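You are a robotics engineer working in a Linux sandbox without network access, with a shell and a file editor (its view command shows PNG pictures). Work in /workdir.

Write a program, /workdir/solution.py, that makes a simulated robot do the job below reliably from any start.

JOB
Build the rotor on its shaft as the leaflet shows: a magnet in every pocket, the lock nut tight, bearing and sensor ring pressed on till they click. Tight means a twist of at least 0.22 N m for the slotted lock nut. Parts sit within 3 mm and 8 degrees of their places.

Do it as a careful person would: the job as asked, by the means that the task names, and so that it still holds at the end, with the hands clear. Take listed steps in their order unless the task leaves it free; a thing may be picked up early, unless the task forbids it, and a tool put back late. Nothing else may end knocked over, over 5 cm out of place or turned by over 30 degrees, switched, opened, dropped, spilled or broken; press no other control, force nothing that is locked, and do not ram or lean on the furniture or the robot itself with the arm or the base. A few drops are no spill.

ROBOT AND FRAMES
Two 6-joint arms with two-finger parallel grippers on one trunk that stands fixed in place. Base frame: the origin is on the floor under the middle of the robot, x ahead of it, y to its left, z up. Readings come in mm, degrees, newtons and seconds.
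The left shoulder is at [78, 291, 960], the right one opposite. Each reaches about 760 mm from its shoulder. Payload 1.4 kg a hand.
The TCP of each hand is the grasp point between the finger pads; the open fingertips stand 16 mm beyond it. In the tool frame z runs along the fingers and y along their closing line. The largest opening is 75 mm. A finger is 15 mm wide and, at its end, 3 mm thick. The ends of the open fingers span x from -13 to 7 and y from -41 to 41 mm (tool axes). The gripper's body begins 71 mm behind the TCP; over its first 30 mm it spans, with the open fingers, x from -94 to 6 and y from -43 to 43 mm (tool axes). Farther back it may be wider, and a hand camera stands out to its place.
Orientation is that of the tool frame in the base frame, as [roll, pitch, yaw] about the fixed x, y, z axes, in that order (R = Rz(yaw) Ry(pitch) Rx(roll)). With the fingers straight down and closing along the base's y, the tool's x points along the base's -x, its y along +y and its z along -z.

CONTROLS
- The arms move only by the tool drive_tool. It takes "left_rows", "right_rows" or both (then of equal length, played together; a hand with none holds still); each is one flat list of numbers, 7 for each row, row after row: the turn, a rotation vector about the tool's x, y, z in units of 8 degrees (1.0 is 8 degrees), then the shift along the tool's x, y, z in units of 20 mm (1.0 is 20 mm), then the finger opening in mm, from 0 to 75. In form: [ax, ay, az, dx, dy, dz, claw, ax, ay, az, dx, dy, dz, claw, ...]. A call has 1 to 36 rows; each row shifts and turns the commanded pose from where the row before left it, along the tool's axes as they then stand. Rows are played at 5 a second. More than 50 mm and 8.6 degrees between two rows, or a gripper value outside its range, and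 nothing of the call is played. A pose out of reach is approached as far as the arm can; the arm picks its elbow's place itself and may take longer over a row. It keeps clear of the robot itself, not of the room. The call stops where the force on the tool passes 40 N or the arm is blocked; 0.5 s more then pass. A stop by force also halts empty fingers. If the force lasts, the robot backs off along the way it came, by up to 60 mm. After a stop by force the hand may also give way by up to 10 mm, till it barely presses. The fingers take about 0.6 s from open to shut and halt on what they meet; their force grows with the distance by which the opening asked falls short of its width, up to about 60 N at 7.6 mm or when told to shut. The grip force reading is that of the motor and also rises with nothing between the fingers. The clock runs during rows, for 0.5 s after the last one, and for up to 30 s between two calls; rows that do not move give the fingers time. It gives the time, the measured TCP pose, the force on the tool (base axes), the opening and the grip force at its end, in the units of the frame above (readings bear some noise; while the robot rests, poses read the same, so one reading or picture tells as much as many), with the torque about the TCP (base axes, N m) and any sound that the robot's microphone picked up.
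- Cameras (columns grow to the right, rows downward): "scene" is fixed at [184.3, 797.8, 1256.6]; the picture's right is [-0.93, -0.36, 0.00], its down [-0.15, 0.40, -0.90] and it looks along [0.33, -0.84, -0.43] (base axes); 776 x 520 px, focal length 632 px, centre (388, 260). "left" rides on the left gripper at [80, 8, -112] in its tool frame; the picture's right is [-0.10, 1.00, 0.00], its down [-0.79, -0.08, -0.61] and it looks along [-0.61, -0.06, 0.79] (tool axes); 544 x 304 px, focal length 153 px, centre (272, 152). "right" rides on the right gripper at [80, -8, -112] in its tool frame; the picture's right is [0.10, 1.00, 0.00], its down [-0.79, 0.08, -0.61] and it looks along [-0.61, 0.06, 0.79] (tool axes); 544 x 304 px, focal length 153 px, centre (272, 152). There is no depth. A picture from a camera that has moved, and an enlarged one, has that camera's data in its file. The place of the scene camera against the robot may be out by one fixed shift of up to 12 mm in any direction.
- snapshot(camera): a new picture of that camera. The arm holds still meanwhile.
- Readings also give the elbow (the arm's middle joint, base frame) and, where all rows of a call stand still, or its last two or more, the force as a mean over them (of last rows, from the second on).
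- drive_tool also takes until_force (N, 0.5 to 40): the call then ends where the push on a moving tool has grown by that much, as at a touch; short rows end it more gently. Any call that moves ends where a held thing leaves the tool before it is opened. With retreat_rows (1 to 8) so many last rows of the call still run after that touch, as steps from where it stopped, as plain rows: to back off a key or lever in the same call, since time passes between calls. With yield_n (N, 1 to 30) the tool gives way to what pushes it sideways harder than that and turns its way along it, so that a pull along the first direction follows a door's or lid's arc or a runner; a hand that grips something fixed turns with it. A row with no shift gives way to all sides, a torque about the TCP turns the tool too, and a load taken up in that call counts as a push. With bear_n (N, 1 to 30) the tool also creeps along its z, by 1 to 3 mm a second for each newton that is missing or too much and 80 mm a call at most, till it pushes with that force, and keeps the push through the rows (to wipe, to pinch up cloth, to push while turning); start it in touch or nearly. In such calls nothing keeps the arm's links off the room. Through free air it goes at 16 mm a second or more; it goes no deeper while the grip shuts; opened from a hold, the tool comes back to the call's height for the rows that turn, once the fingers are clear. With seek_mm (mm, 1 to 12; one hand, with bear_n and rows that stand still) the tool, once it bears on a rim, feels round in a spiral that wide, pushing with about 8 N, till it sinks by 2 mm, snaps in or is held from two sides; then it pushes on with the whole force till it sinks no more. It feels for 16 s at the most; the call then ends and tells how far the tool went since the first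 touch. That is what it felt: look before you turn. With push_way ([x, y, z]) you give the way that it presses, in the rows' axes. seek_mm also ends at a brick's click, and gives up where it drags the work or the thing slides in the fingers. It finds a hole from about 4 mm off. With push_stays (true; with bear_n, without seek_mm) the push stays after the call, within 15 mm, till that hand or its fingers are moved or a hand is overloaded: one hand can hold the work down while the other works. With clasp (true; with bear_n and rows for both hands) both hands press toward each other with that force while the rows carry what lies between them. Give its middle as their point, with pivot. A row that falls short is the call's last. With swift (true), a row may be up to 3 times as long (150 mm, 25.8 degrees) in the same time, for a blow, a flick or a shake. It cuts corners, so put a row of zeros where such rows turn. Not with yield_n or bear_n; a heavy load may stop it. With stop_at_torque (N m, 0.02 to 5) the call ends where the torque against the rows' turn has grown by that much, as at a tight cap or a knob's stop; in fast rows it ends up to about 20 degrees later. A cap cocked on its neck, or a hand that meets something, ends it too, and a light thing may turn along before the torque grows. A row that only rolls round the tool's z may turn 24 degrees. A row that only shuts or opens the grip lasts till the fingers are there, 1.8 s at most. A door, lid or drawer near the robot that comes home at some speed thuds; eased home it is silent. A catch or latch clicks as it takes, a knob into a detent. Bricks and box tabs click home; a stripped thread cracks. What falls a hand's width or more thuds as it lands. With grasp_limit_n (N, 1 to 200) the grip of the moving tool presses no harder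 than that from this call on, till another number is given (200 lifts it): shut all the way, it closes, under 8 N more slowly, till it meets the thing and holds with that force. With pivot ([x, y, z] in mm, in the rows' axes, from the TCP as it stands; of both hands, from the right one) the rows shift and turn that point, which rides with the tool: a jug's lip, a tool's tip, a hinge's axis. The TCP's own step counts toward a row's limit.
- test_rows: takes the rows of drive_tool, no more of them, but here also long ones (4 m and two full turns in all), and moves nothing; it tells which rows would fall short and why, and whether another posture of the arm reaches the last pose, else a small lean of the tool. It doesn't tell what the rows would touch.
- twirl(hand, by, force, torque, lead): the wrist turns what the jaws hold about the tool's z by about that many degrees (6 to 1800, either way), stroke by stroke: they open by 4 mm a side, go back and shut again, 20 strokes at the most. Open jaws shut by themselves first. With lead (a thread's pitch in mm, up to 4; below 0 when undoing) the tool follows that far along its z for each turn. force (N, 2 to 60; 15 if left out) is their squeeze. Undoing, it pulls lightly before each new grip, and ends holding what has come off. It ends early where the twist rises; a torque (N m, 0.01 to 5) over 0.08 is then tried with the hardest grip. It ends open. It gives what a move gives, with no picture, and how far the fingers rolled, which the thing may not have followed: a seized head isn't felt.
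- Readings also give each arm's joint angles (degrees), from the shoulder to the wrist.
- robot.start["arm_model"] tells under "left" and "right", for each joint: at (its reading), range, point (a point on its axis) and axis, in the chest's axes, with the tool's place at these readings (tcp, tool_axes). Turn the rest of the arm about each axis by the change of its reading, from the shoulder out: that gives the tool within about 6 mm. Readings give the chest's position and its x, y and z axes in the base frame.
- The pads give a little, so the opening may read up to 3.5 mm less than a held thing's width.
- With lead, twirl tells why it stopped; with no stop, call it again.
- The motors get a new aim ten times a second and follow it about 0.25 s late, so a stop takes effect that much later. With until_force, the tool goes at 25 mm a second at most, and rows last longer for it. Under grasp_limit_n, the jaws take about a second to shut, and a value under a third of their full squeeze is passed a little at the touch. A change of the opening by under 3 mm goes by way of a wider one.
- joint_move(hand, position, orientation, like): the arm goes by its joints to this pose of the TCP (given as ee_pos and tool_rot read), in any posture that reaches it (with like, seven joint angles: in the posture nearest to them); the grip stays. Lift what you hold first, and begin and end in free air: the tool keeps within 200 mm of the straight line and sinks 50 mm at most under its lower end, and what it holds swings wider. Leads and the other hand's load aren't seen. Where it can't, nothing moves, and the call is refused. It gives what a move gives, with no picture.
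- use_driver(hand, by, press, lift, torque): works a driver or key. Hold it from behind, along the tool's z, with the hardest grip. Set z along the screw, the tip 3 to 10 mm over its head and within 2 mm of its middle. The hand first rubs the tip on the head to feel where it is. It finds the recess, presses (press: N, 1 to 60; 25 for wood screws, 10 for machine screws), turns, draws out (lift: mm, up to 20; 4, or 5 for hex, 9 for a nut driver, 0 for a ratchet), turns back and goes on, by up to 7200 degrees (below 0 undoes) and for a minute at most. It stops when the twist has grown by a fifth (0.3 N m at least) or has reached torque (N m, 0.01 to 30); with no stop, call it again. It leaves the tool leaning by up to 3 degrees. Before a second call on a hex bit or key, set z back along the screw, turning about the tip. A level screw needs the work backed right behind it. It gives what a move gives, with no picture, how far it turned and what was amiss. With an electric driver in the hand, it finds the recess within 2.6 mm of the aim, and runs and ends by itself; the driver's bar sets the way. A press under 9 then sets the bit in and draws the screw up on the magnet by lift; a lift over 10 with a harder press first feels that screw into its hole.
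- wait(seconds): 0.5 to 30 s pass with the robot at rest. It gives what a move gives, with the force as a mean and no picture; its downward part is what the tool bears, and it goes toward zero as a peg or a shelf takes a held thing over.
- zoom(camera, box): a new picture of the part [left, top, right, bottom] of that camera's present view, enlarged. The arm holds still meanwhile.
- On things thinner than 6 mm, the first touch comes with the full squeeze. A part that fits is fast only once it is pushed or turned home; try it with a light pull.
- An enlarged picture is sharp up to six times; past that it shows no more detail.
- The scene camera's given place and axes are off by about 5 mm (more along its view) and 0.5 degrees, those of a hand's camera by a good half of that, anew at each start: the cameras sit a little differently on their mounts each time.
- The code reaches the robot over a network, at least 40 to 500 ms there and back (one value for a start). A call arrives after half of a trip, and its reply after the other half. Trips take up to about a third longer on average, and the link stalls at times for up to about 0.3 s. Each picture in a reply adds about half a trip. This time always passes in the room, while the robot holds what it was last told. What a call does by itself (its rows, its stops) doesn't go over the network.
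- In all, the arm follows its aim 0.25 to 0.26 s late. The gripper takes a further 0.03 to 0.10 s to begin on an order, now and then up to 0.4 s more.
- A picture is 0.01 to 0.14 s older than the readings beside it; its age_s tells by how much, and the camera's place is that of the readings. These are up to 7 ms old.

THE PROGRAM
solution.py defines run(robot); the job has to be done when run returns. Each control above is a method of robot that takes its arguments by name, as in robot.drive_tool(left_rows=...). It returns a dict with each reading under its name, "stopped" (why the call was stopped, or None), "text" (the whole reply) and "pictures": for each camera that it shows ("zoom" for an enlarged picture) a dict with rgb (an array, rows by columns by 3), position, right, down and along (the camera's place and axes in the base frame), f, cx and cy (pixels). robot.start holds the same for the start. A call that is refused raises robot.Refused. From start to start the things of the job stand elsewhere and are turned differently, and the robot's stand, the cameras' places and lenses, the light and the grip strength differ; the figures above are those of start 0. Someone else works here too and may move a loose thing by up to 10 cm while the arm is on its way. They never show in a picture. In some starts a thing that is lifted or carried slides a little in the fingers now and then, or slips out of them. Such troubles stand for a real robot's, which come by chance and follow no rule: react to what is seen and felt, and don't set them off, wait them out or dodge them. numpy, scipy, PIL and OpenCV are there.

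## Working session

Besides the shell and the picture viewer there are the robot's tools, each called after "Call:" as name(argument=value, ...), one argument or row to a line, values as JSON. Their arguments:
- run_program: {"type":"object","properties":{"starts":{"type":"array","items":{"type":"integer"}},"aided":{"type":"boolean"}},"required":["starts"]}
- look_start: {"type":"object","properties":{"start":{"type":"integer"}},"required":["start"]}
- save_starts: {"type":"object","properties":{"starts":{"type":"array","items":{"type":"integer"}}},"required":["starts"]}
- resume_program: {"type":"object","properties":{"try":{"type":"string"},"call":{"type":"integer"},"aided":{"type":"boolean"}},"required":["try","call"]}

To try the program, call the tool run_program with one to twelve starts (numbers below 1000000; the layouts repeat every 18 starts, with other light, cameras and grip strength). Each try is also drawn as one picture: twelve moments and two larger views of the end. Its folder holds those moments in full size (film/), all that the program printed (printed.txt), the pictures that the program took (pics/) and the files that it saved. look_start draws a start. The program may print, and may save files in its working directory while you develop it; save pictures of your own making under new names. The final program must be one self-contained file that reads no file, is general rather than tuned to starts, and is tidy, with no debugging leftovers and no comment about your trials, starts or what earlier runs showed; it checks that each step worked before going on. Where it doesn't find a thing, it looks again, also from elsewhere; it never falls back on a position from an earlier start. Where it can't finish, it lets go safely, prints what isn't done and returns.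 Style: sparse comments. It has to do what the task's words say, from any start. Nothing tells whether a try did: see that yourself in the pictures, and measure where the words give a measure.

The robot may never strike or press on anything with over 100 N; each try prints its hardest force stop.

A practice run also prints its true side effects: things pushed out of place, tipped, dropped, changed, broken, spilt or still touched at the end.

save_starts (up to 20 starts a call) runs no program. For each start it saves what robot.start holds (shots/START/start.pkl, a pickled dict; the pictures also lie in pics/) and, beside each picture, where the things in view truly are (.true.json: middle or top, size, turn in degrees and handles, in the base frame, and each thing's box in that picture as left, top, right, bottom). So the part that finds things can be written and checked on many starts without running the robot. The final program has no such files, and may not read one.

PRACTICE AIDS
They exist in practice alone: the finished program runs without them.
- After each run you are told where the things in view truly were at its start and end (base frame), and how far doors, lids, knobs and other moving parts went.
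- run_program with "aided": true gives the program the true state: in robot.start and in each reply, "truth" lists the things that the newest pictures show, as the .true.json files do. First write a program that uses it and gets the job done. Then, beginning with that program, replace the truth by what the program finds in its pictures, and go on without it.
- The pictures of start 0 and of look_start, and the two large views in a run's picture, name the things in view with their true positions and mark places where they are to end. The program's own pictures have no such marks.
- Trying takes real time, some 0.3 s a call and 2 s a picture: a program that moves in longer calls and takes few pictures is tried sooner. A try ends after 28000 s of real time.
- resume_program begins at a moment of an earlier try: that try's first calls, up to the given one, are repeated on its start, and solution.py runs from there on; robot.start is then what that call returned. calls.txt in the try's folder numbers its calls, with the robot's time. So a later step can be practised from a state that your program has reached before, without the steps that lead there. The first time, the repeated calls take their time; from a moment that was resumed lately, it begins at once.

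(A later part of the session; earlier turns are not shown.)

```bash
            options.append((cost, place))
        cost, place = min(options, key=lambda o: o[0])
        note("ASIDE", cost, untwist(place), base is not None, stance_of(arm.grip))
        if cost == math.inf:
            raise Trouble(f"there is no room to put a {part.kind} down")
        self.set_down(arm, place, base)

    def set_right(self, part):
        way, pose = min(self.holds(part, part.pose, self.obstacles(part)), key=lambda o: o[0].cost, default=(None, None))
        if way is None or way.cost == math.inf:
            raise Trouble(f"a {part.kind} has fallen where no hand can take it")
        note("HOLD", way.cost, way.arm.side, way[2:])
        part.pose = pose
        if part.tray:
            part.slot = inv(part.tray.pose) @ pose
        if self.approach(part, way):
            self.grab(part, way)
            self.put_aside(way.arm)

    def free_hands(self):
        for arm in self.arms.values():
            if not self.parked(arm):
                if not arm.held:
                    arm.send([arm.rest()] * 3, [min(75.0, max(arm.width + 14, 27))] * 3)
                arm.rise(self.headroom((arm.pose @ arm.grip if arm.held else arm.pose)[:3, 3]))
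            if arm.held:
                self.put_aside(arm)

    def tidy(self):
        """After a trouble: frees the hands, finds what is lost, and sets right what has fallen over."""
        self.free_hands()
        for part in list(self.parts):
            if part.lost and not self.find(part):
                raise Trouble(f"a {part.kind} was not found again")
            part.lost = False
        for part in self.parts * 4:
            if part.askew and not part.built and part.kind != "tray":
                self.set_right(part)


''')
import os;os.rename('src/k_run.py','src/l_run.py')
open('src/l_run.py','w').write('''# ---------------------------------------------------------------- the job

class Job(Tidier):

    def steps_left(self):
        """What remains to be done, in the leaflet's order, as name and action."""
        discs, stacks = len(self.all("disc", True)), self.all("stack", True)
        empty = [len(stack.empty) for stack in sorted(stacks, key=lambda p: p.pose[2, 3])] + [6, 6]
        steps = [("lower disc", discs < 1, lambda: self.add_keyed("disc")),
                 ("lower stack", len(stacks) < 1, lambda: self.add_keyed("stack")),
                 (f"{empty[0]} lower magnets", empty[0], self.add_magnet),
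                 ("upper stack", len(stacks) < 2, lambda: self.add_keyed("stack")),
                 (f"{empty[1]} upper magnets", empty[1], self.add_magnet),
                 ("upper disc", discs < 2, lambda: self.add_keyed("disc")),
                 ("lock nut", not self.all("nut", True), self.start_nut),
                 ("tightening the nut", not self.tight, self.tighten_nut),
                 ("bearing", not self.all("bearing", True), lambda: self.press_on("bearing")),
                 ("sensor ring", not self.all("ring", True), lambda: self.press_on("ring"))]
        return [(name, action) for name, left, action in steps if left]

    def build(self):
        troubles = 0
        while self.steps_left():
            try:
                if troubles:
                    self.tidy()
                for name, action in self.steps_left()[:1]:
                    note("STEP", name)
                    action()
                troubles = 0
            except (Trouble, self.robot.Refused) as trouble:
                note("TROUBLE", trouble)
                troubles += 1
                if troubles > 9:
                    raise

    def withdraw(self):
        try:
            self.free_hands()
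            for arm in self.arms.values():
                self.park(arm)
        except (Trouble, self.robot.Refused) as trouble:
            print("While withdrawing:", trouble)


def run(robot):
    job = Job(robot)
    try:
        job.survey()
        job.build()
    except (Trouble, robot.Refused) as trouble:
        print("Stopped:", trouble)
    job.withdraw()
    left = [name for name, _ in job.steps_left()]
    print("Not done: " + ", ".join(left) if left else "The rotor is built.")
''')
sub('src/g_pick.py','''        near = norm(p[:2] - self.fixture.spot) < 45''','''        near = self.fixture and norm(p[:2] - self.fixture.spot) < 45''')
sub('dev/wrap.py',"if r.get('stopped') or 'reach'","if r.get('heard'): log('HEARD',r['heard'])\n            if r.get('stopped') or 'reach'")
sub('dev/wrap.py',"    return b\ndef draw","    for a in (l,r): a.__dict__.setdefault('clicked',False)\n    for p in b.parts: p.__dict__.setdefault('lost',False);p.__dict__.setdefault('tried',[])\n    b.__class__=rotor.Job\n    return b\ndef draw")
EOF
sh dev/build.sh; python3 -c "import rotor;print(len(rotor.ATTITUDES))"; python3 -m pyflakes rotor.py 2>&1 | head; grep -n "Dropped\|find_again\|\.reply" rotor.py; cat dev/lay.py | head -30
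```

```text
1260
python3.13: No module named pyflakes
import sys;sys.path.insert(0,'/workdir');sys.path.insert(0,'/workdir/dev')
import json,glob,pickle,numpy as np
from rotor import *
L0=pickle.load(open('/workdir/dev/lay0.pkl','rb'))
def things(s):
    T={}
    for f in glob.glob(f'/workdir/shots/{s}/pics/*.true.json'):
        for t in json.load(open(f))['things']: T[t['name'],tuple(t['centre'])]=t
    return list(T.values())
if __name__=='__main__':
  for s in range(18):
    T=things(s);o=[]
    for t in T:
        if 'magnet' not in t['name']: o.append('%s(%d,%d,%d)'%(t['name'].split()[-1][:5],*t['centre'][:2],t['yaw']))
    f=L0[s].get('fixture');print(s,sum('magnet' in t['name'] for t in T),'F',f and f[0][1][:2,3].round(),' '.join(sorted(o)),'|',' '.join('%s(%d,%d)'%(k[:2],*max(L0[s][k],key=lambda x:x[0])[1][:2,3]) for k in('nut','bearing','ring') if k in L0[s]))
class FakeRobot:
    def __init__(s): s.start=pickle.load(open('/workdir/shots/0/start.pkl','rb'))
def bench(s,turn=0,cls=None):
    b=(cls or MagnetFitter)(FakeRobot());T=things(s);f=L0[s].get('fixture')
    F=levelled(f[0][1]) if f else upright(480,-110,740,20)
    b.fixture=Part('fixture',F@upright(0,0,0,turn));b.parts=[b.fixture];b.leaflet=L0[s]['leaflet']
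    for t in T:
        k=t['name'].split()[-1];k={'blank':'magnet'}.get(k,k)
        if k in('disc','stack','magnet'): b.parts.append(Part(k,upright(*t['centre'][:2],744 if k=='magnet' else 740,t['yaw'])))
    for sc,M in L0[s].get('tray',[]):
        if sc>.8:b.parts.append(Part('tray',levelled(M)))
    for k in('nut','bearing','ring'):
        if k in L0[s]:
            p=Part(k,levelled(max(L0[s][k],key=lambda x:x[0])[1]))
            if all(norm(p.spot-o.spot)>35 for o in b.parts): b.parts.append(p)
```

```bash
cd /workdir; wc -l src/*.py; ls dev runs | head -120
```

```text
   163 src/a_geom.py
   251 src/b_shapes.py
   163 src/c_vision.py
    88 src/d_survey.py
   239 src/e_arm.py
   348 src/f_job.py
   267 src/g_pick.py
   110 src/h_build.py
   140 src/i_magnets.py
   121 src/j_nut.py
   302 src/k_fallen.py
    55 src/l_run.py
  2247 total
dev:
__pycache__
base.py
body.py
body2.py
build.sh
ed.py
f1.py
f2.py
fr.py
fx0.py
fx008.npy
g1.py
g2.py
g3.py
g4.py
g5.py
g6.py
g7.py
g8.py
gfit.py
jt.py
kin0.py
last.sh
lay.py
lay0.pkl
pics.py
sh.py
src_c5a
st1.py
st2.py
st3.py
t1.pkl
t1.py
t2.py
t3.py
t4.py
t5.py
tv.py
tv2.py
wrap.py

runs:
002_start1
003_start0
004_start1
005_start0
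006_start0
007_start0
008_start0
009_start1
010_start0
011_start0
012_start0
013_start0
014_start0
015_start0
016_start0
017_start0
018_start0
019_start0
020_start0
021_start0
022_start0
023_start0
024_start0
025_start0
026_start0
027_start0
028_start0
029_start0
030_start0
031_start0
032_start0
033_start0
034_start0
035_start0
036_start0
037_start0
037_start1
037_start2
037_start3
037_start4
037_start5
038_start0
039_start0
```

```bash
cd /workdir; cat src/a_geom.py src/b_shapes.py src/c_vision.py
```

```text
"""Builds the rotor on its shaft: disc, stack, magnets, stack, magnets, disc, nut, bearing, ring.

Lengths are in mm, angles in degrees. Parts are located by fitting their edges in the pictures.
"""
import collections
import itertools
import math

import cv2
import numpy as np
from numpy.linalg import inv, norm
from scipy.optimize import least_squares, linear_sum_assignment
from scipy.spatial import ConvexHull, cKDTree
from scipy.spatial.transform import Rotation

TABLE = 740.0
UP = np.array([0.0, 0.0, 1.0])


def note(*a):
    pass


class Trouble(Exception):
    """A step did not work out."""


# ---------------------------------------------------------------- geometry

def rot_x(a):
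    c, s = math.cos(math.radians(a)), math.sin(math.radians(a))
    return np.array([[1, 0, 0], [0, c, -s], [0, s, c]])


def rot_y(a):
    c, s = math.cos(math.radians(a)), math.sin(math.radians(a))
    return np.array([[c, 0, s], [0, 1, 0], [-s, 0, c]])


def rot_z(a):
    c, s = math.cos(math.radians(a)), math.sin(math.radians(a))
    return np.array([[c, -s, 0], [s, c, 0], [0, 0, 1]])


def rot(v):
    return cv2.Rodrigues(np.radians(np.asarray(v, float)))[0]


def rotvec(R):
    return Rotation.from_matrix(R).as_rotvec(degrees=True)


def frame(p=(0, 0, 0), R=None):
    M = np.eye(4)
    M[:3, 3] = p
    if R is not None:
        M[:3, :3] = R
    return M


def upright(x, y, z, yaw=0.0):
    return frame((x, y, z), rot_z(yaw))


def twist(x):
    return frame(x[:3], rot(x[3:6]))


def untwist(M):
    return np.r_[M[:3, 3], rotvec(M[:3, :3])]


def apply(M, P):
    return np.asarray(P, float) @ M[:3, :3].T + M[:3, 3]


def raised(M, dz):
    return frame((0, 0, dz)) @ M


def yaw_of(M):
    return math.degrees(math.atan2(M[1, 0] - M[0, 1], M[0, 0] + M[1, 1]))


def tilt_of(M):
    return math.degrees(math.acos(min(1.0, M[2, 2])))


def headed(grip):
    """A frame in the tool's axes, turned about its z till its x is along the hand's heading."""
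    return grip @ upright(0, 0, 0, math.degrees(math.atan2(-grip[1, 0], grip[1, 1])))


def lattice(*axes):
    return np.array(list(itertools.product(*axes)), float)


def wrap(a, period=360.0):
    return (a + period / 2) % period - period / 2


def between(A, B, t):
    return A @ twist(untwist(inv(A) @ B) * t)


# ---------------------------------------------------------------- kinematics

DOWN = np.diag([-1.0, 1.0, -1.0])
SHOULDER = {"left": np.array([60.0, 300.0, 960.0]), "right": np.array([60.0, -300.0, 960.0])}
WRIST_TO_TCP = np.array([44.0, 0.0, 166.3])
UPPER_ARM, FOREARM, WRIST_LINK = 264.0, np.array([245.0, 0.0, 60.0]), 74.0
Q_MIN = np.array([-100.0, -88.0, 26.0, -88.0, -88.0, -118.0])
Q_MAX = np.array([100.0, 118.0, 170.0, 88.0, 88.0, 118.0])


def leaning(yaw, lean):
    """Tool axes with a level closing line and the fingers pointing down and towards yaw."""
    return rot_z(yaw) @ DOWN @ rot_y(-lean)


def links(side, q):
    """Shoulder, elbow, first and second wrist joint, and the tool's pose."""
    swing, pitch = rot_z(q[0]), rot_y(q[1] + q[2] + q[3] - 180)
    shoulder = SHOULDER[side] + swing[:, 0] * 20
    elbow = shoulder + swing @ rot_y(q[1])[:, 2] * UPPER_ARM
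    knuckle = elbow + swing @ rot_y(q[1] + q[2] - 90) @ FOREARM
    wrist = knuckle - swing @ pitch[:, 2] * WRIST_LINK
    R = swing @ pitch @ rot_x(q[4]) @ rot_z(q[5]) @ DOWN
    return shoulder, elbow, knuckle, wrist, frame(wrist + R @ WRIST_TO_TCP, R)


def forward(side, q):
    return links(side, q)[4]


def inverse(side, M):
    w = M[:3, 3] - M[:3, :3] @ WRIST_TO_TCP - SHOULDER[side]
    swing = math.degrees(math.atan2(w[1], w[0]))
    R = rot_z(-swing) @ M[:3, :3] @ DOWN
    pitch = math.atan2(R[0, 2], R[2, 2])
    x = math.hypot(w[0], w[1]) - 20 + WRIST_LINK * math.sin(pitch)
    z = w[2] + WRIST_LINK * math.cos(pitch)
    fore = math.hypot(FOREARM[0], FOREARM[2])
    c = (x * x + z * z - UPPER_ARM ** 2 - fore ** 2) / (2 * UPPER_ARM * fore)
    if abs(c) > 1:
        return None
    bend = math.acos(c)
    q2 = math.atan2(x, z) - math.atan2(fore * math.sin(bend), UPPER_ARM + fore * c)
    q3 = bend + math.atan2(FOREARM[2], FOREARM[0])
    q5 = -math.asin(max(-1.0, min(1.0, R[1, 2])))
    q6 = math.atan2(R[1, 0], R[1, 1])
    return np.degrees([math.radians(swing), q2, q3, pitch + math.pi - q2 - q3, q5, q6])


def margin(q):
    return -99.0 if q is None else float(min((q - Q_MIN).min(), (Q_MAX - q).min()))


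def bearing_from(side, p):
    d = np.asarray(p)[:2] - SHOULDER[side][:2]
    return math.degrees(math.atan2(d[1], d[0]))


# ---------------------------------------------------------------- shapes
# An edge sample is a point, its direction and its shade: +1 if the side on the left
# (seen from the eye) is the darker one, -1 if it is the lighter one, 0 if that is open.

def circle(r, z, shade=0, centre=(0, 0), step=3.0, gaps=()):
    n = max(10, int(2 * math.pi * r / step))
    a = (np.arange(n) + 0.5) * 360 / n
    for middle, half in gaps:
        a = a[abs(wrap(a - middle)) > half]
    c, s, one = np.cos(np.radians(a)), np.sin(np.radians(a)), np.ones(len(a))
    return np.c_[centre[0] + r * c, centre[1] + r * s, z * one, -s, c, 0 * one, shade * one]


def line(a, b, shade=0, step=2.5, trim=0.8):
    a, b = np.array(a, float), np.array(b, float)
    length = norm(b - a)
    n = max(2, int(length / step))
    t = np.linspace(trim, length - trim, n)[:, None]
    d = (b - a) / length
    return np.c_[a + t * d, np.tile(d, (n, 1)), np.full(n, shade)]


def outline(points, z, shade=0, step=2.5, trim=0.8, closed=True):
    ends = list(points[1:]) + list(points[:1] if closed else [])
    return np.vstack([line((*a, z), (*b, z), shade, step, trim) for a, b in zip(points, ends)])


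def rectangle(x0, x1, y0, y1):
    return [(x0, y0), (x1, y0), (x1, y1), (x0, y1)]


def moved(M, edges):
    return np.c_[apply(M, edges[:, :3]), edges[:, 3:6] @ M[:3, :3].T, edges[:, 6]]


class Cylinder:
    def __init__(self, r, z0, z1, centre=(0, 0)):
        self.r, self.z0, self.z1, self.centre = r, z0, z1, np.array(centre, float)

    def sides(self, eye, step=2.5):
        d = eye[:2] - self.centre
        if norm(d) <= self.r + 1:
            return np.zeros((0, 7))
        a, b = math.atan2(d[1], d[0]), math.acos(self.r / norm(d))
        spots = [self.centre + self.r * np.array([math.cos(a + s * b), math.sin(a + s * b)]) for s in (1, -1)]
        return np.vstack([line((*p, self.z0), (*p, self.z1), step=step) for p in spots])

    def hides(self, eye, P, grow):
        d, o = P - eye, eye[:2] - self.centre
        a, b = (d[:, :2] ** 2).sum(1) + 1e-9, d[:, :2] @ o
        disc = b * b - a * (o @ o - (self.r + grow) ** 2)
        root = np.sqrt(np.maximum(disc, 0))
        dz = np.where(abs(d[:, 2]) < 1e-9, 1e-9, d[:, 2])
        t0, t1 = (self.z0 - grow - eye[2]) / dz, (self.z1 + grow - eye[2]) / dz
        enter = np.maximum((-b - root) / a, np.minimum(t0, t1))
        leave = np.minimum((-b + root) / a, np.maximum(t0, t1))
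        return (disc > 0) & (np.maximum(enter, 0) < np.minimum(leave, 1))

    def points(self):
        levels = np.linspace(self.z0, self.z1, max(2, int((self.z1 - self.z0) / 4) + 1))
        step = min(4.0, self.r / 4 + 0.6)
        rings = [circle(self.r, z, centre=self.centre, step=step) for z in levels]
        rings += [circle(r, self.z1, centre=self.centre, step=5) for r in np.arange(self.r - 5, 1, -6)]
        return np.vstack(rings)[:, :3]


class Hull:
    def __init__(self, corners):
        self.corners = np.array(corners, float)
        self.planes = np.unique(ConvexHull(self.corners).equations.round(5), axis=0)

    def distance(self, P):
        return (P @ self.planes[:, :3].T + self.planes[:, 3]).max(1)

    def hides(self, eye, P, grow):
        start = self.planes[:, :3] @ eye + self.planes[:, 3] - grow
        rate = (P - eye) @ self.planes[:, :3].T
        rate[abs(rate) < 1e-9] = 1e-9
        t = -start / rate
        return np.where(rate < 0, t, 0).max(1).clip(0) < np.where(rate > 0, t, 1).min(1).clip(max=1)


class Box(Hull):
    def __init__(self, xs, ys, zs):
        super().__init__(lattice(xs, ys, zs))
        self.spans = xs, ys, zs

    def points(self):
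        step = max(2.5, norm(np.ptp(self.corners, axis=0)) / 30)
        axes = [np.linspace(a, b, max(2, int((b - a) / step) + 1)) for a, b in self.spans]
        P = lattice(*axes)
        return P[self.distance(P) > -1e-3]


class Shape:
    def __init__(self, edges, solids, round_solids=(), symmetry=0):
        self.fixed, self.solids, self.round_solids = np.vstack(edges), list(solids), list(round_solids)
        self.symmetry = symmetry
        self._cloud = None

    def edges(self, eye):
        E = np.vstack([self.fixed] + [c.sides(eye) for c in self.round_solids])
        return E[~self.hides(eye, E[:, :3], -0.12)]

    def hides(self, eye, P, grow):
        hidden = np.zeros(len(P), bool)
        for solid in self.solids:
            hidden |= solid.hides(eye, P, grow)
        return hidden

    def cloud(self):
        if self._cloud is None:
            self._cloud = np.vstack([s.points() for s in self.solids])
        return self._cloud


def round_part(radius, height, edges, symmetry, gaps=(), step=3.0):
    body = Cylinder(radius, 0, height)
    rims = [circle(radius, z, gaps=gaps, step=step) for z in (0, height)]
    shape = Shape(rims + edges, [body], [body], symmetry)
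    shape.radius, shape.height = radius, height
    return shape


def keyed_bore(z):
    slot = [(8.8, -2.37), (11.75, -2.37), (11.75, 2.37), (8.8, 2.37)]
    return [circle(9.1, z, 1, step=2, gaps=[(0, 19)]), outline(slot, z, 1, 0.7, 0.5, closed=False)]


def pocket_rims(z):
    rim = outline(rectangle(18.76, 24.21, -8.72, 8.72), z, 1, 1.8)
    return [moved(upright(0, 0, 0, a), rim) for a in POCKET_ANGLES]


def nut_slots():
    slot = outline([(14.8, 2), (12.6, 2), (12.6, -2), (14.8, -2)], 11, 0, 0.8, 0.5, closed=False)
    flanks = [line((14.85, y, 0), (14.85, y, 11), step=2) for y in (-2, 2)]
    return [moved(upright(0, 0, 0, a), np.vstack([slot] + flanks)) for a in range(0, 360, 90)]


def make_magnet():
    x, y, z = MAGNET_SIZE / [2, 2, 1]
    corners = rectangle(-x, x, -y, y)
    edges = [outline(corners, h, 0, 0.9, 1.0) for h in (0, z)] + [line((*c, 0), (*c, z), 0, 1.0, 1.0) for c in corners]
    shape = Shape(edges, [Box((-x, x), (-y, y), (0, z))], symmetry=180)
    shape.height = z
    return shape


def make_tray(slots):
    rim = outline(rectangle(-42, 42, -70.05, 70.05), TRAY_HEIGHT, -1, 3.0, 6.0)
    edges = [moved(M, outline(rectangle(-3.05, 3.05, -9.1, 9.1), TRAY_HEIGHT - M[2, 3], 1, 2.0)) for M in slots]
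    shape = Shape([rim] + edges, [Box((-42, 42), (-70, 70), (0, TRAY_HEIGHT))], symmetry=180)
    shape.radius, shape.height = 60.0, TRAY_HEIGHT
    return shape


def make_fixture():
    """The bolted base with the shaft; its x points along the key."""
    base, boss, collar = Cylinder(56, 0, 14), Cylinder(21.7, 14, 38), Cylinder(14, 46, 50)
    shaft = [Cylinder(8.7, 38, 116), Cylinder(7.5, 116, 131), Cylinder(5.8, 131, 142), Cylinder(4.35, 142, 154)]
    bolts = [Cylinder(3.9, 14, 17.7, rot_z(a)[:2, 0] * 44) for a in range(45, 360, 90)]
    edges = [circle(56, 14, step=4), circle(56, 0, step=6), circle(21.7, 14), circle(14, 46), circle(4.35, 154, step=1.5)]
    edges += [circle(b.r, z, centre=b.centre, step=1.5) for b in bolts for z in (b.z0, b.z1)]
    key = Box((8, 11.3), (-2, 2), (50, 113))
    shape = Shape(edges, [base, boss, collar, key] + shaft + bolts, [base, boss] + shaft, 90)
    shape.radius, shape.height = 56.0, 14.0
    return shape


POCKET_ANGLES = range(30, 360, 60)
POCKET_RADIUS = 21.48
MAGNET_SIZE = np.array([4.6, 16.6, 24.0])
MAGNET_MIDDLE = UP * 12
LYING = [frame(R=R) for R in (rot_y(90), rot_x(90), np.eye(3))]  # with its x, y or z upright
TRAY_HEIGHT = 11.8
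TRAY_SLOTS = [frame((x, y, 4)) for x in (-24, 24) for y in (-48, 0, 48)]
SHAFT_TOP = 154.0
FIXTURE = make_fixture()
SHAPES = {
    "disc": round_part(29, 8, keyed_bore(8), 360),
    "stack": round_part(29, 26, keyed_bore(26) + pocket_rims(26), 360),
    "nut": round_part(15, 11, [circle(8.2, 11, 1, step=1.5)] + nut_slots(), 90,
                      [(a, 10) for a in range(0, 360, 90)], 1.5),
    "bearing": round_part(16, 10, [circle(12.8, 10, 1, step=2), circle(8.7, 10, -1, step=2),
                                   circle(6, 10, 1, step=2)], 0, step=2),
    "ring": round_part(17, 10, [circle(4.5, 10, 1, step=0.8)], 0, step=1.5),
    "magnet": make_magnet(),
    "tray": make_tray([]),
}
SLOTTED_TRAY = make_tray(TRAY_SLOTS)

FINGER_EDGE, FINGER_TIP = 6.5, 16.0
FINGER_PROFILE = [(16.0, 2.82), (-11.26, 7.62), (-35.0, 17.45), (-58.0, 26.0)]


def finger_hulls(sign):
    def section(z, thick):
        back = -5.85 - 0.88 * (FINGER_TIP - z)
        return [(x, sign * d, z) for x, d in ((FINGER_EDGE, 0), (FINGER_EDGE, thick), (back, 0), (back, 3.0 + thick / 4))]
    return [Hull(section(*a) + section(*b)) for a, b in zip(FINGER_PROFILE, FINGER_PROFILE[1:])]


FINGERS = {sign: finger_hulls(sign) for sign in (-1, 1)}
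CAMERA_BLOCK = apply(frame((80, 0, -111.3), rot_y(-37.5)), Box((-11, 11), (-21, 21), (-24, 0)).corners)
HAND_BODY = [Box((-94, 10), (-48, 48), (-101, -58)), Box((-76, -12), (-34, 34), (-200, -101)),
             Box((-12, 80), (-14, 14), (-128, -114)), Hull(CAMERA_BLOCK)]
MOUNT = {"left": frame((80, 8, -111.3), rot((-28.47, -31.37, 91.78))),
         "right": frame((80, -8, -111.3), rot((-30.56, -27.75, 81.12)))}


STAND_FRONT, STAND_TOP = 162.0, 842.0


def room_to_stand(M):
    """Room between the hand's camera and the robot's own stand and arm bases."""
    P = apply(M, CAMERA_BLOCK)
    d = P[:, [0, 2]] - [STAND_FRONT, STAND_TOP]
    to_base = min(norm(P.mean(0)[:2] - s[:2]) for s in SHOULDER.values()) - 140
    return min((norm(d.clip(0), axis=1) + d.max(1).clip(max=0)).min() - 8, to_base)


class HandShape:
    def __init__(self, width, boxes=2):
        self.width, self.boxes = width, boxes
        self.pieces = [(h, np.array([0, s * width / 2, 0])) for s in (-1, 1) for h in FINGERS[s]]
        self.body = [(h, np.zeros(3)) for h in HAND_BODY]

    def edges(self, eye):
        lines = []
        for s in (-1, 1):
            ridge = [(FINGER_EDGE, s * (self.width / 2 + d), z) for z, d in FINGER_PROFILE[:3]]
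            inner = s * (self.width / 2 + 0.07)
            lines += [line(a, b, step=1.5) for a, b in zip(ridge, ridge[1:])]
            lines.append(line((FINGER_EDGE, inner, FINGER_TIP), ridge[0], step=0.4, trim=0.6))
            if self.width > 50:
                heel = (-5.85, inner, FINGER_TIP)
                lines.append(line((FINGER_EDGE, inner, FINGER_TIP), heel, step=1.2, trim=2.5))
                lines.append(line(heel, (-32.25, s * (self.width / 2 + 1), -14), step=2, trim=3))
        return np.vstack(lines)

    def hides(self, eye, P, grow):
        hidden = np.zeros(len(P), bool)
        for hull, shift in self.pieces + self.body[:self.boxes]:
            hidden |= hull.hides(eye - shift, P - shift, grow)
        return hidden

    def corners(self):
        return np.vstack([h.corners + shift for h, shift in self.pieces + self.body])


# ---------------------------------------------------------------- vision

class View:
    """A picture with its camera's pose and the things known to block it."""

    def __init__(self, picture, camera=None):
        self.rgb = np.asarray(picture["rgb"], np.float32)
        self.f, self.centre = float(picture["f"]), np.array([picture["cx"], picture["cy"]], float)
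        if camera is None:
            camera = frame(picture["position"], np.array([picture[k] for k in ("right", "down", "along")]).T)
        self.camera = camera
        self.size = np.array(self.rgb.shape[1::-1])
        self.blockers = []
        self._responses = None

    def project(self, P):
        X = apply(inv(self.camera), P)
        return X[..., :2] / np.maximum(X[..., 2:], 1e-3) * self.f + self.centre

    def inside(self, uv, border=3):
        return ((uv > border) & (uv < self.size - border)).all(-1)

    def sample(self, image, uv):
        grid = (np.atleast_3d(uv) if uv.ndim == 3 else uv[None]).astype(np.float32) - 0.5
        out = cv2.remap(image, grid[..., 0], grid[..., 1], cv2.INTER_LINEAR, borderMode=cv2.BORDER_REPLICATE)
        return out if uv.ndim == 3 else out[0]

    def blocked(self, P, blockers, grow=0.8):
        hidden = np.zeros(len(P), bool)
        for shape, M in blockers:
            back = inv(M)
            hidden |= shape.hides(apply(back, self.camera[:3, 3]), apply(back, P), grow)
        return hidden

    def responses(self):
        """How strongly each pixel looks like an edge, for eight directions."""
        if self._responses is None:
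            soft = cv2.GaussianBlur(self.rgb, (0, 0), 1.0)
            gx, gy = cv2.Sobel(soft, -1, 1, 0) / 8, cv2.Sobel(soft, -1, 0, 1) / 8
            xx, xy, yy = (gx * gx).sum(2), (gx * gy).sum(2), (gy * gy).sum(2)
            power = xx + yy + 1e-6
            strength = power / (power + (1.0 + 0.03 * soft.mean(2)) ** 2)
            maps = []
            for a in np.arange(8) * math.pi / 8:
                c, s = math.cos(a), math.sin(a)
                maps.append(strength * ((xx * c * c + 2 * xy * c * s + yy * s * s) / power) ** 5)
            maps = np.array(maps, np.float32)
            self._responses = [cv2.GaussianBlur(m, (0, 0), 1.3) for m in maps - 0.5 * maps.mean(0)]
        return self._responses

    def trace(self, shape, M, blockers=()):
        """The shape's visible edge samples: points, pixels, normals, shades and Jacobians."""
        K = inv(self.camera) @ M
        E = shape.edges(inv(K)[:3, 3])
        X, D = apply(K, E[:, :3]), E[:, 3:6] @ K[:3, :3].T
        depth = np.maximum(X[:, 2:], 1e-3)
        uv = X[:, :2] / depth * self.f + self.centre
        along = D[:, :2] - X[:, :2] / depth * D[:, 2:]
        length = norm(along, axis=1)
        keep = self.inside(uv) & (X[:, 2] > 10) & (length > 0.2)
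        keep[keep] = ~self.blocked(apply(M, E[keep, :3]), list(self.blockers) + list(blockers))
        E, X, uv, along = E[keep], X[keep], uv[keep], along[keep] / length[keep, None]
        n = np.c_[-along[:, 1], along[:, 0]]
        a = (np.c_[n, -(n * X[:, :2]).sum(1) / X[:, 2]] * self.f / X[:, 2:]) @ K[:3, :3]
        return uv, n, E[:, 6], np.c_[a, np.radians(np.cross(E[:, :3], a))]

    def nearest_edges(self, uv, n, shade, reach):
        """Offset along each normal to the likeliest edge, and a weight for it."""
        s = np.arange(-reach - 1.5, reach + 1.6, 0.5)
        spots = uv[:, None] + s[None, :, None] * n[:, None]
        t = np.c_[n[:, 1], -n[:, 0]][:, None] * 1.3
        profile = sum(self.sample(self.rgb, spots + k * t) for k in (-1, 0, 1)) / 3
        step = profile[:, 4:] - profile[:, :-4]
        g = norm(step, axis=2)
        a, b, c = g[:, :-2], g[:, 1:-1], g[:, 2:]
        valid = (b >= a) & (b >= c) & (step[:, 1:-1].sum(2) * shade[:, None] >= 0)
        s = s[3:-3]
        i = np.argmax(valid * np.sqrt(b) * np.exp(-0.7 * (s / reach) ** 2), 1)
        k = np.arange(len(uv))
        a, b, c = a[k, i], b[k, i], c[k, i]
        offset = s[i] + np.clip((a - c) / (2 * (a - 2 * b + c) - 1e-6), -1, 1) * 0.5
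        floor = 4.0 + 0.06 * profile.mean((1, 2))
        return offset, valid[k, i] * b * b / (b * b + floor * floor)


class Fit:
    def __init__(self, pose, info, score, count):
        self.pose, self.info, self.score, self.count = pose, info, score, count


def prior_info(sigma):
    sigma = np.asarray(sigma, float)
    return np.diag(sigma ** -2.0) if sigma.ndim == 1 else inv(sigma)


def spread(pose, across, up, tilt, yaw):
    """Uncertainties given in the room's axes, as a covariance in the axes of this pose."""
    R = np.kron(np.eye(2), pose[:3, :3])
    return R.T @ np.diag(np.array([across, across, up, tilt, tilt, yaw]) ** 2.0) @ R


def refine(views, shape, start, prior, sigma, blockers=(), reaches=(5, 3, 2, 2)):
    """Pulls the shape's edges onto those of the pictures, held near the prior pose."""
    M, held = start, prior_info(sigma)
    info, score, count = np.zeros((6, 6)), 0.0, 0
    for reach in reaches:
        rows = []
        for view in views:
            uv, n, shade, J = view.trace(shape, M, blockers)
            if len(uv):
                rows.append(np.c_[J, np.array(view.nearest_edges(uv, n, shade, reach)).T])
        if sum(map(len, rows)) < 12:
            return Fit(start, np.zeros((6, 6)), 0.0, 0)
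        rows = np.vstack(rows)
        J, offset, weight = rows[:, :6], rows[:, 6], rows[:, 7]
        away, x = untwist(inv(prior) @ M), np.zeros(6)
        trust = min(1.0, 60 / len(J)) / (0.12 * reach) ** 2
        for scale in (0.6, 0.4, 0.3, 0.2, 0.2):
            w = trust * weight / (1 + ((offset - J @ x) / (scale * reach)) ** 2)
            info = J.T @ (J * w[:, None])
            x = np.linalg.solve(info + held, J.T @ (w * offset) - held @ away)
        M = M @ twist(x)
        score, count = float((weight * np.exp(-(offset - J @ x) ** 2)).mean()), len(J)
    return Fit(M, info, score, count)


def best_shift(view, shape, M, span, blockers):
    """Slides the shape across the line of sight, by up to span mm, to where its edges match best."""
    uv, n, _, _ = view.trace(shape, M, blockers)
    if len(uv) < 12:
        return -1.0, M
    pick = np.linspace(0, len(uv) - 1, min(len(uv), 160)).astype(int)
    depth = np.clip(apply(inv(view.camera), apply(M, [0, 0, getattr(shape, "height", 0)]))[2], 30, None)
    r = int(np.clip(span * view.f / depth, 2, 110))
    maps = view.responses()
    total = np.zeros((2 * r + 1, 2 * r + 1), np.float32)
    bins = np.round(np.arctan2(n[pick, 1], n[pick, 0]) * 8 / math.pi).astype(int) % 8
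    for (u, v), k in zip(uv[pick].astype(int), bins):
        patch = maps[k][max(v - r, 0):v + r + 1, max(u - r, 0):u + r + 1]
        top, left = max(r - v, 0), max(r - u, 0)
        total[top:top + patch.shape[0], left:left + patch.shape[1]] += patch
    axis = np.linspace(-1, 1, 2 * r + 1) ** 2
    total *= 1 - 0.08 * (axis[:, None] + axis)
    v, u = np.unravel_index(total.argmax(), total.shape)
    shift = view.camera[:3, :2] @ [u - r, v - r] * depth / view.f
    return total.max() / len(pick), frame(shift) @ M


def locate(view, shape, prior, sigma, span, variants=None, blockers=(), keep=3):
    """Searches round the prior pose (and variants of it, in its own axes) and refines the best."""
    variants = [np.eye(4)] if variants is None else variants
    rough = sorted(((*best_shift(view, shape, prior @ V, span, blockers), i) for i, V in enumerate(variants)),
                   key=lambda r: -r[0])[:keep]
    fits = [refine([view], shape, M, prior @ variants[i], sigma, blockers, (7, 5, 3, 2, 2)) for _, M, i in rough]
    _, M, i = rough[0]
    fits.append(refine([view], shape, M, prior @ variants[i], sigma, blockers, (14, 10, 7, 5, 3, 2, 2)))
    return max(fits, key=lambda f: f.score)


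def turns(period, step):
    return [upright(0, 0, 0, a) for a in np.arange(-period / 2, period / 2, step)] if period else None
```

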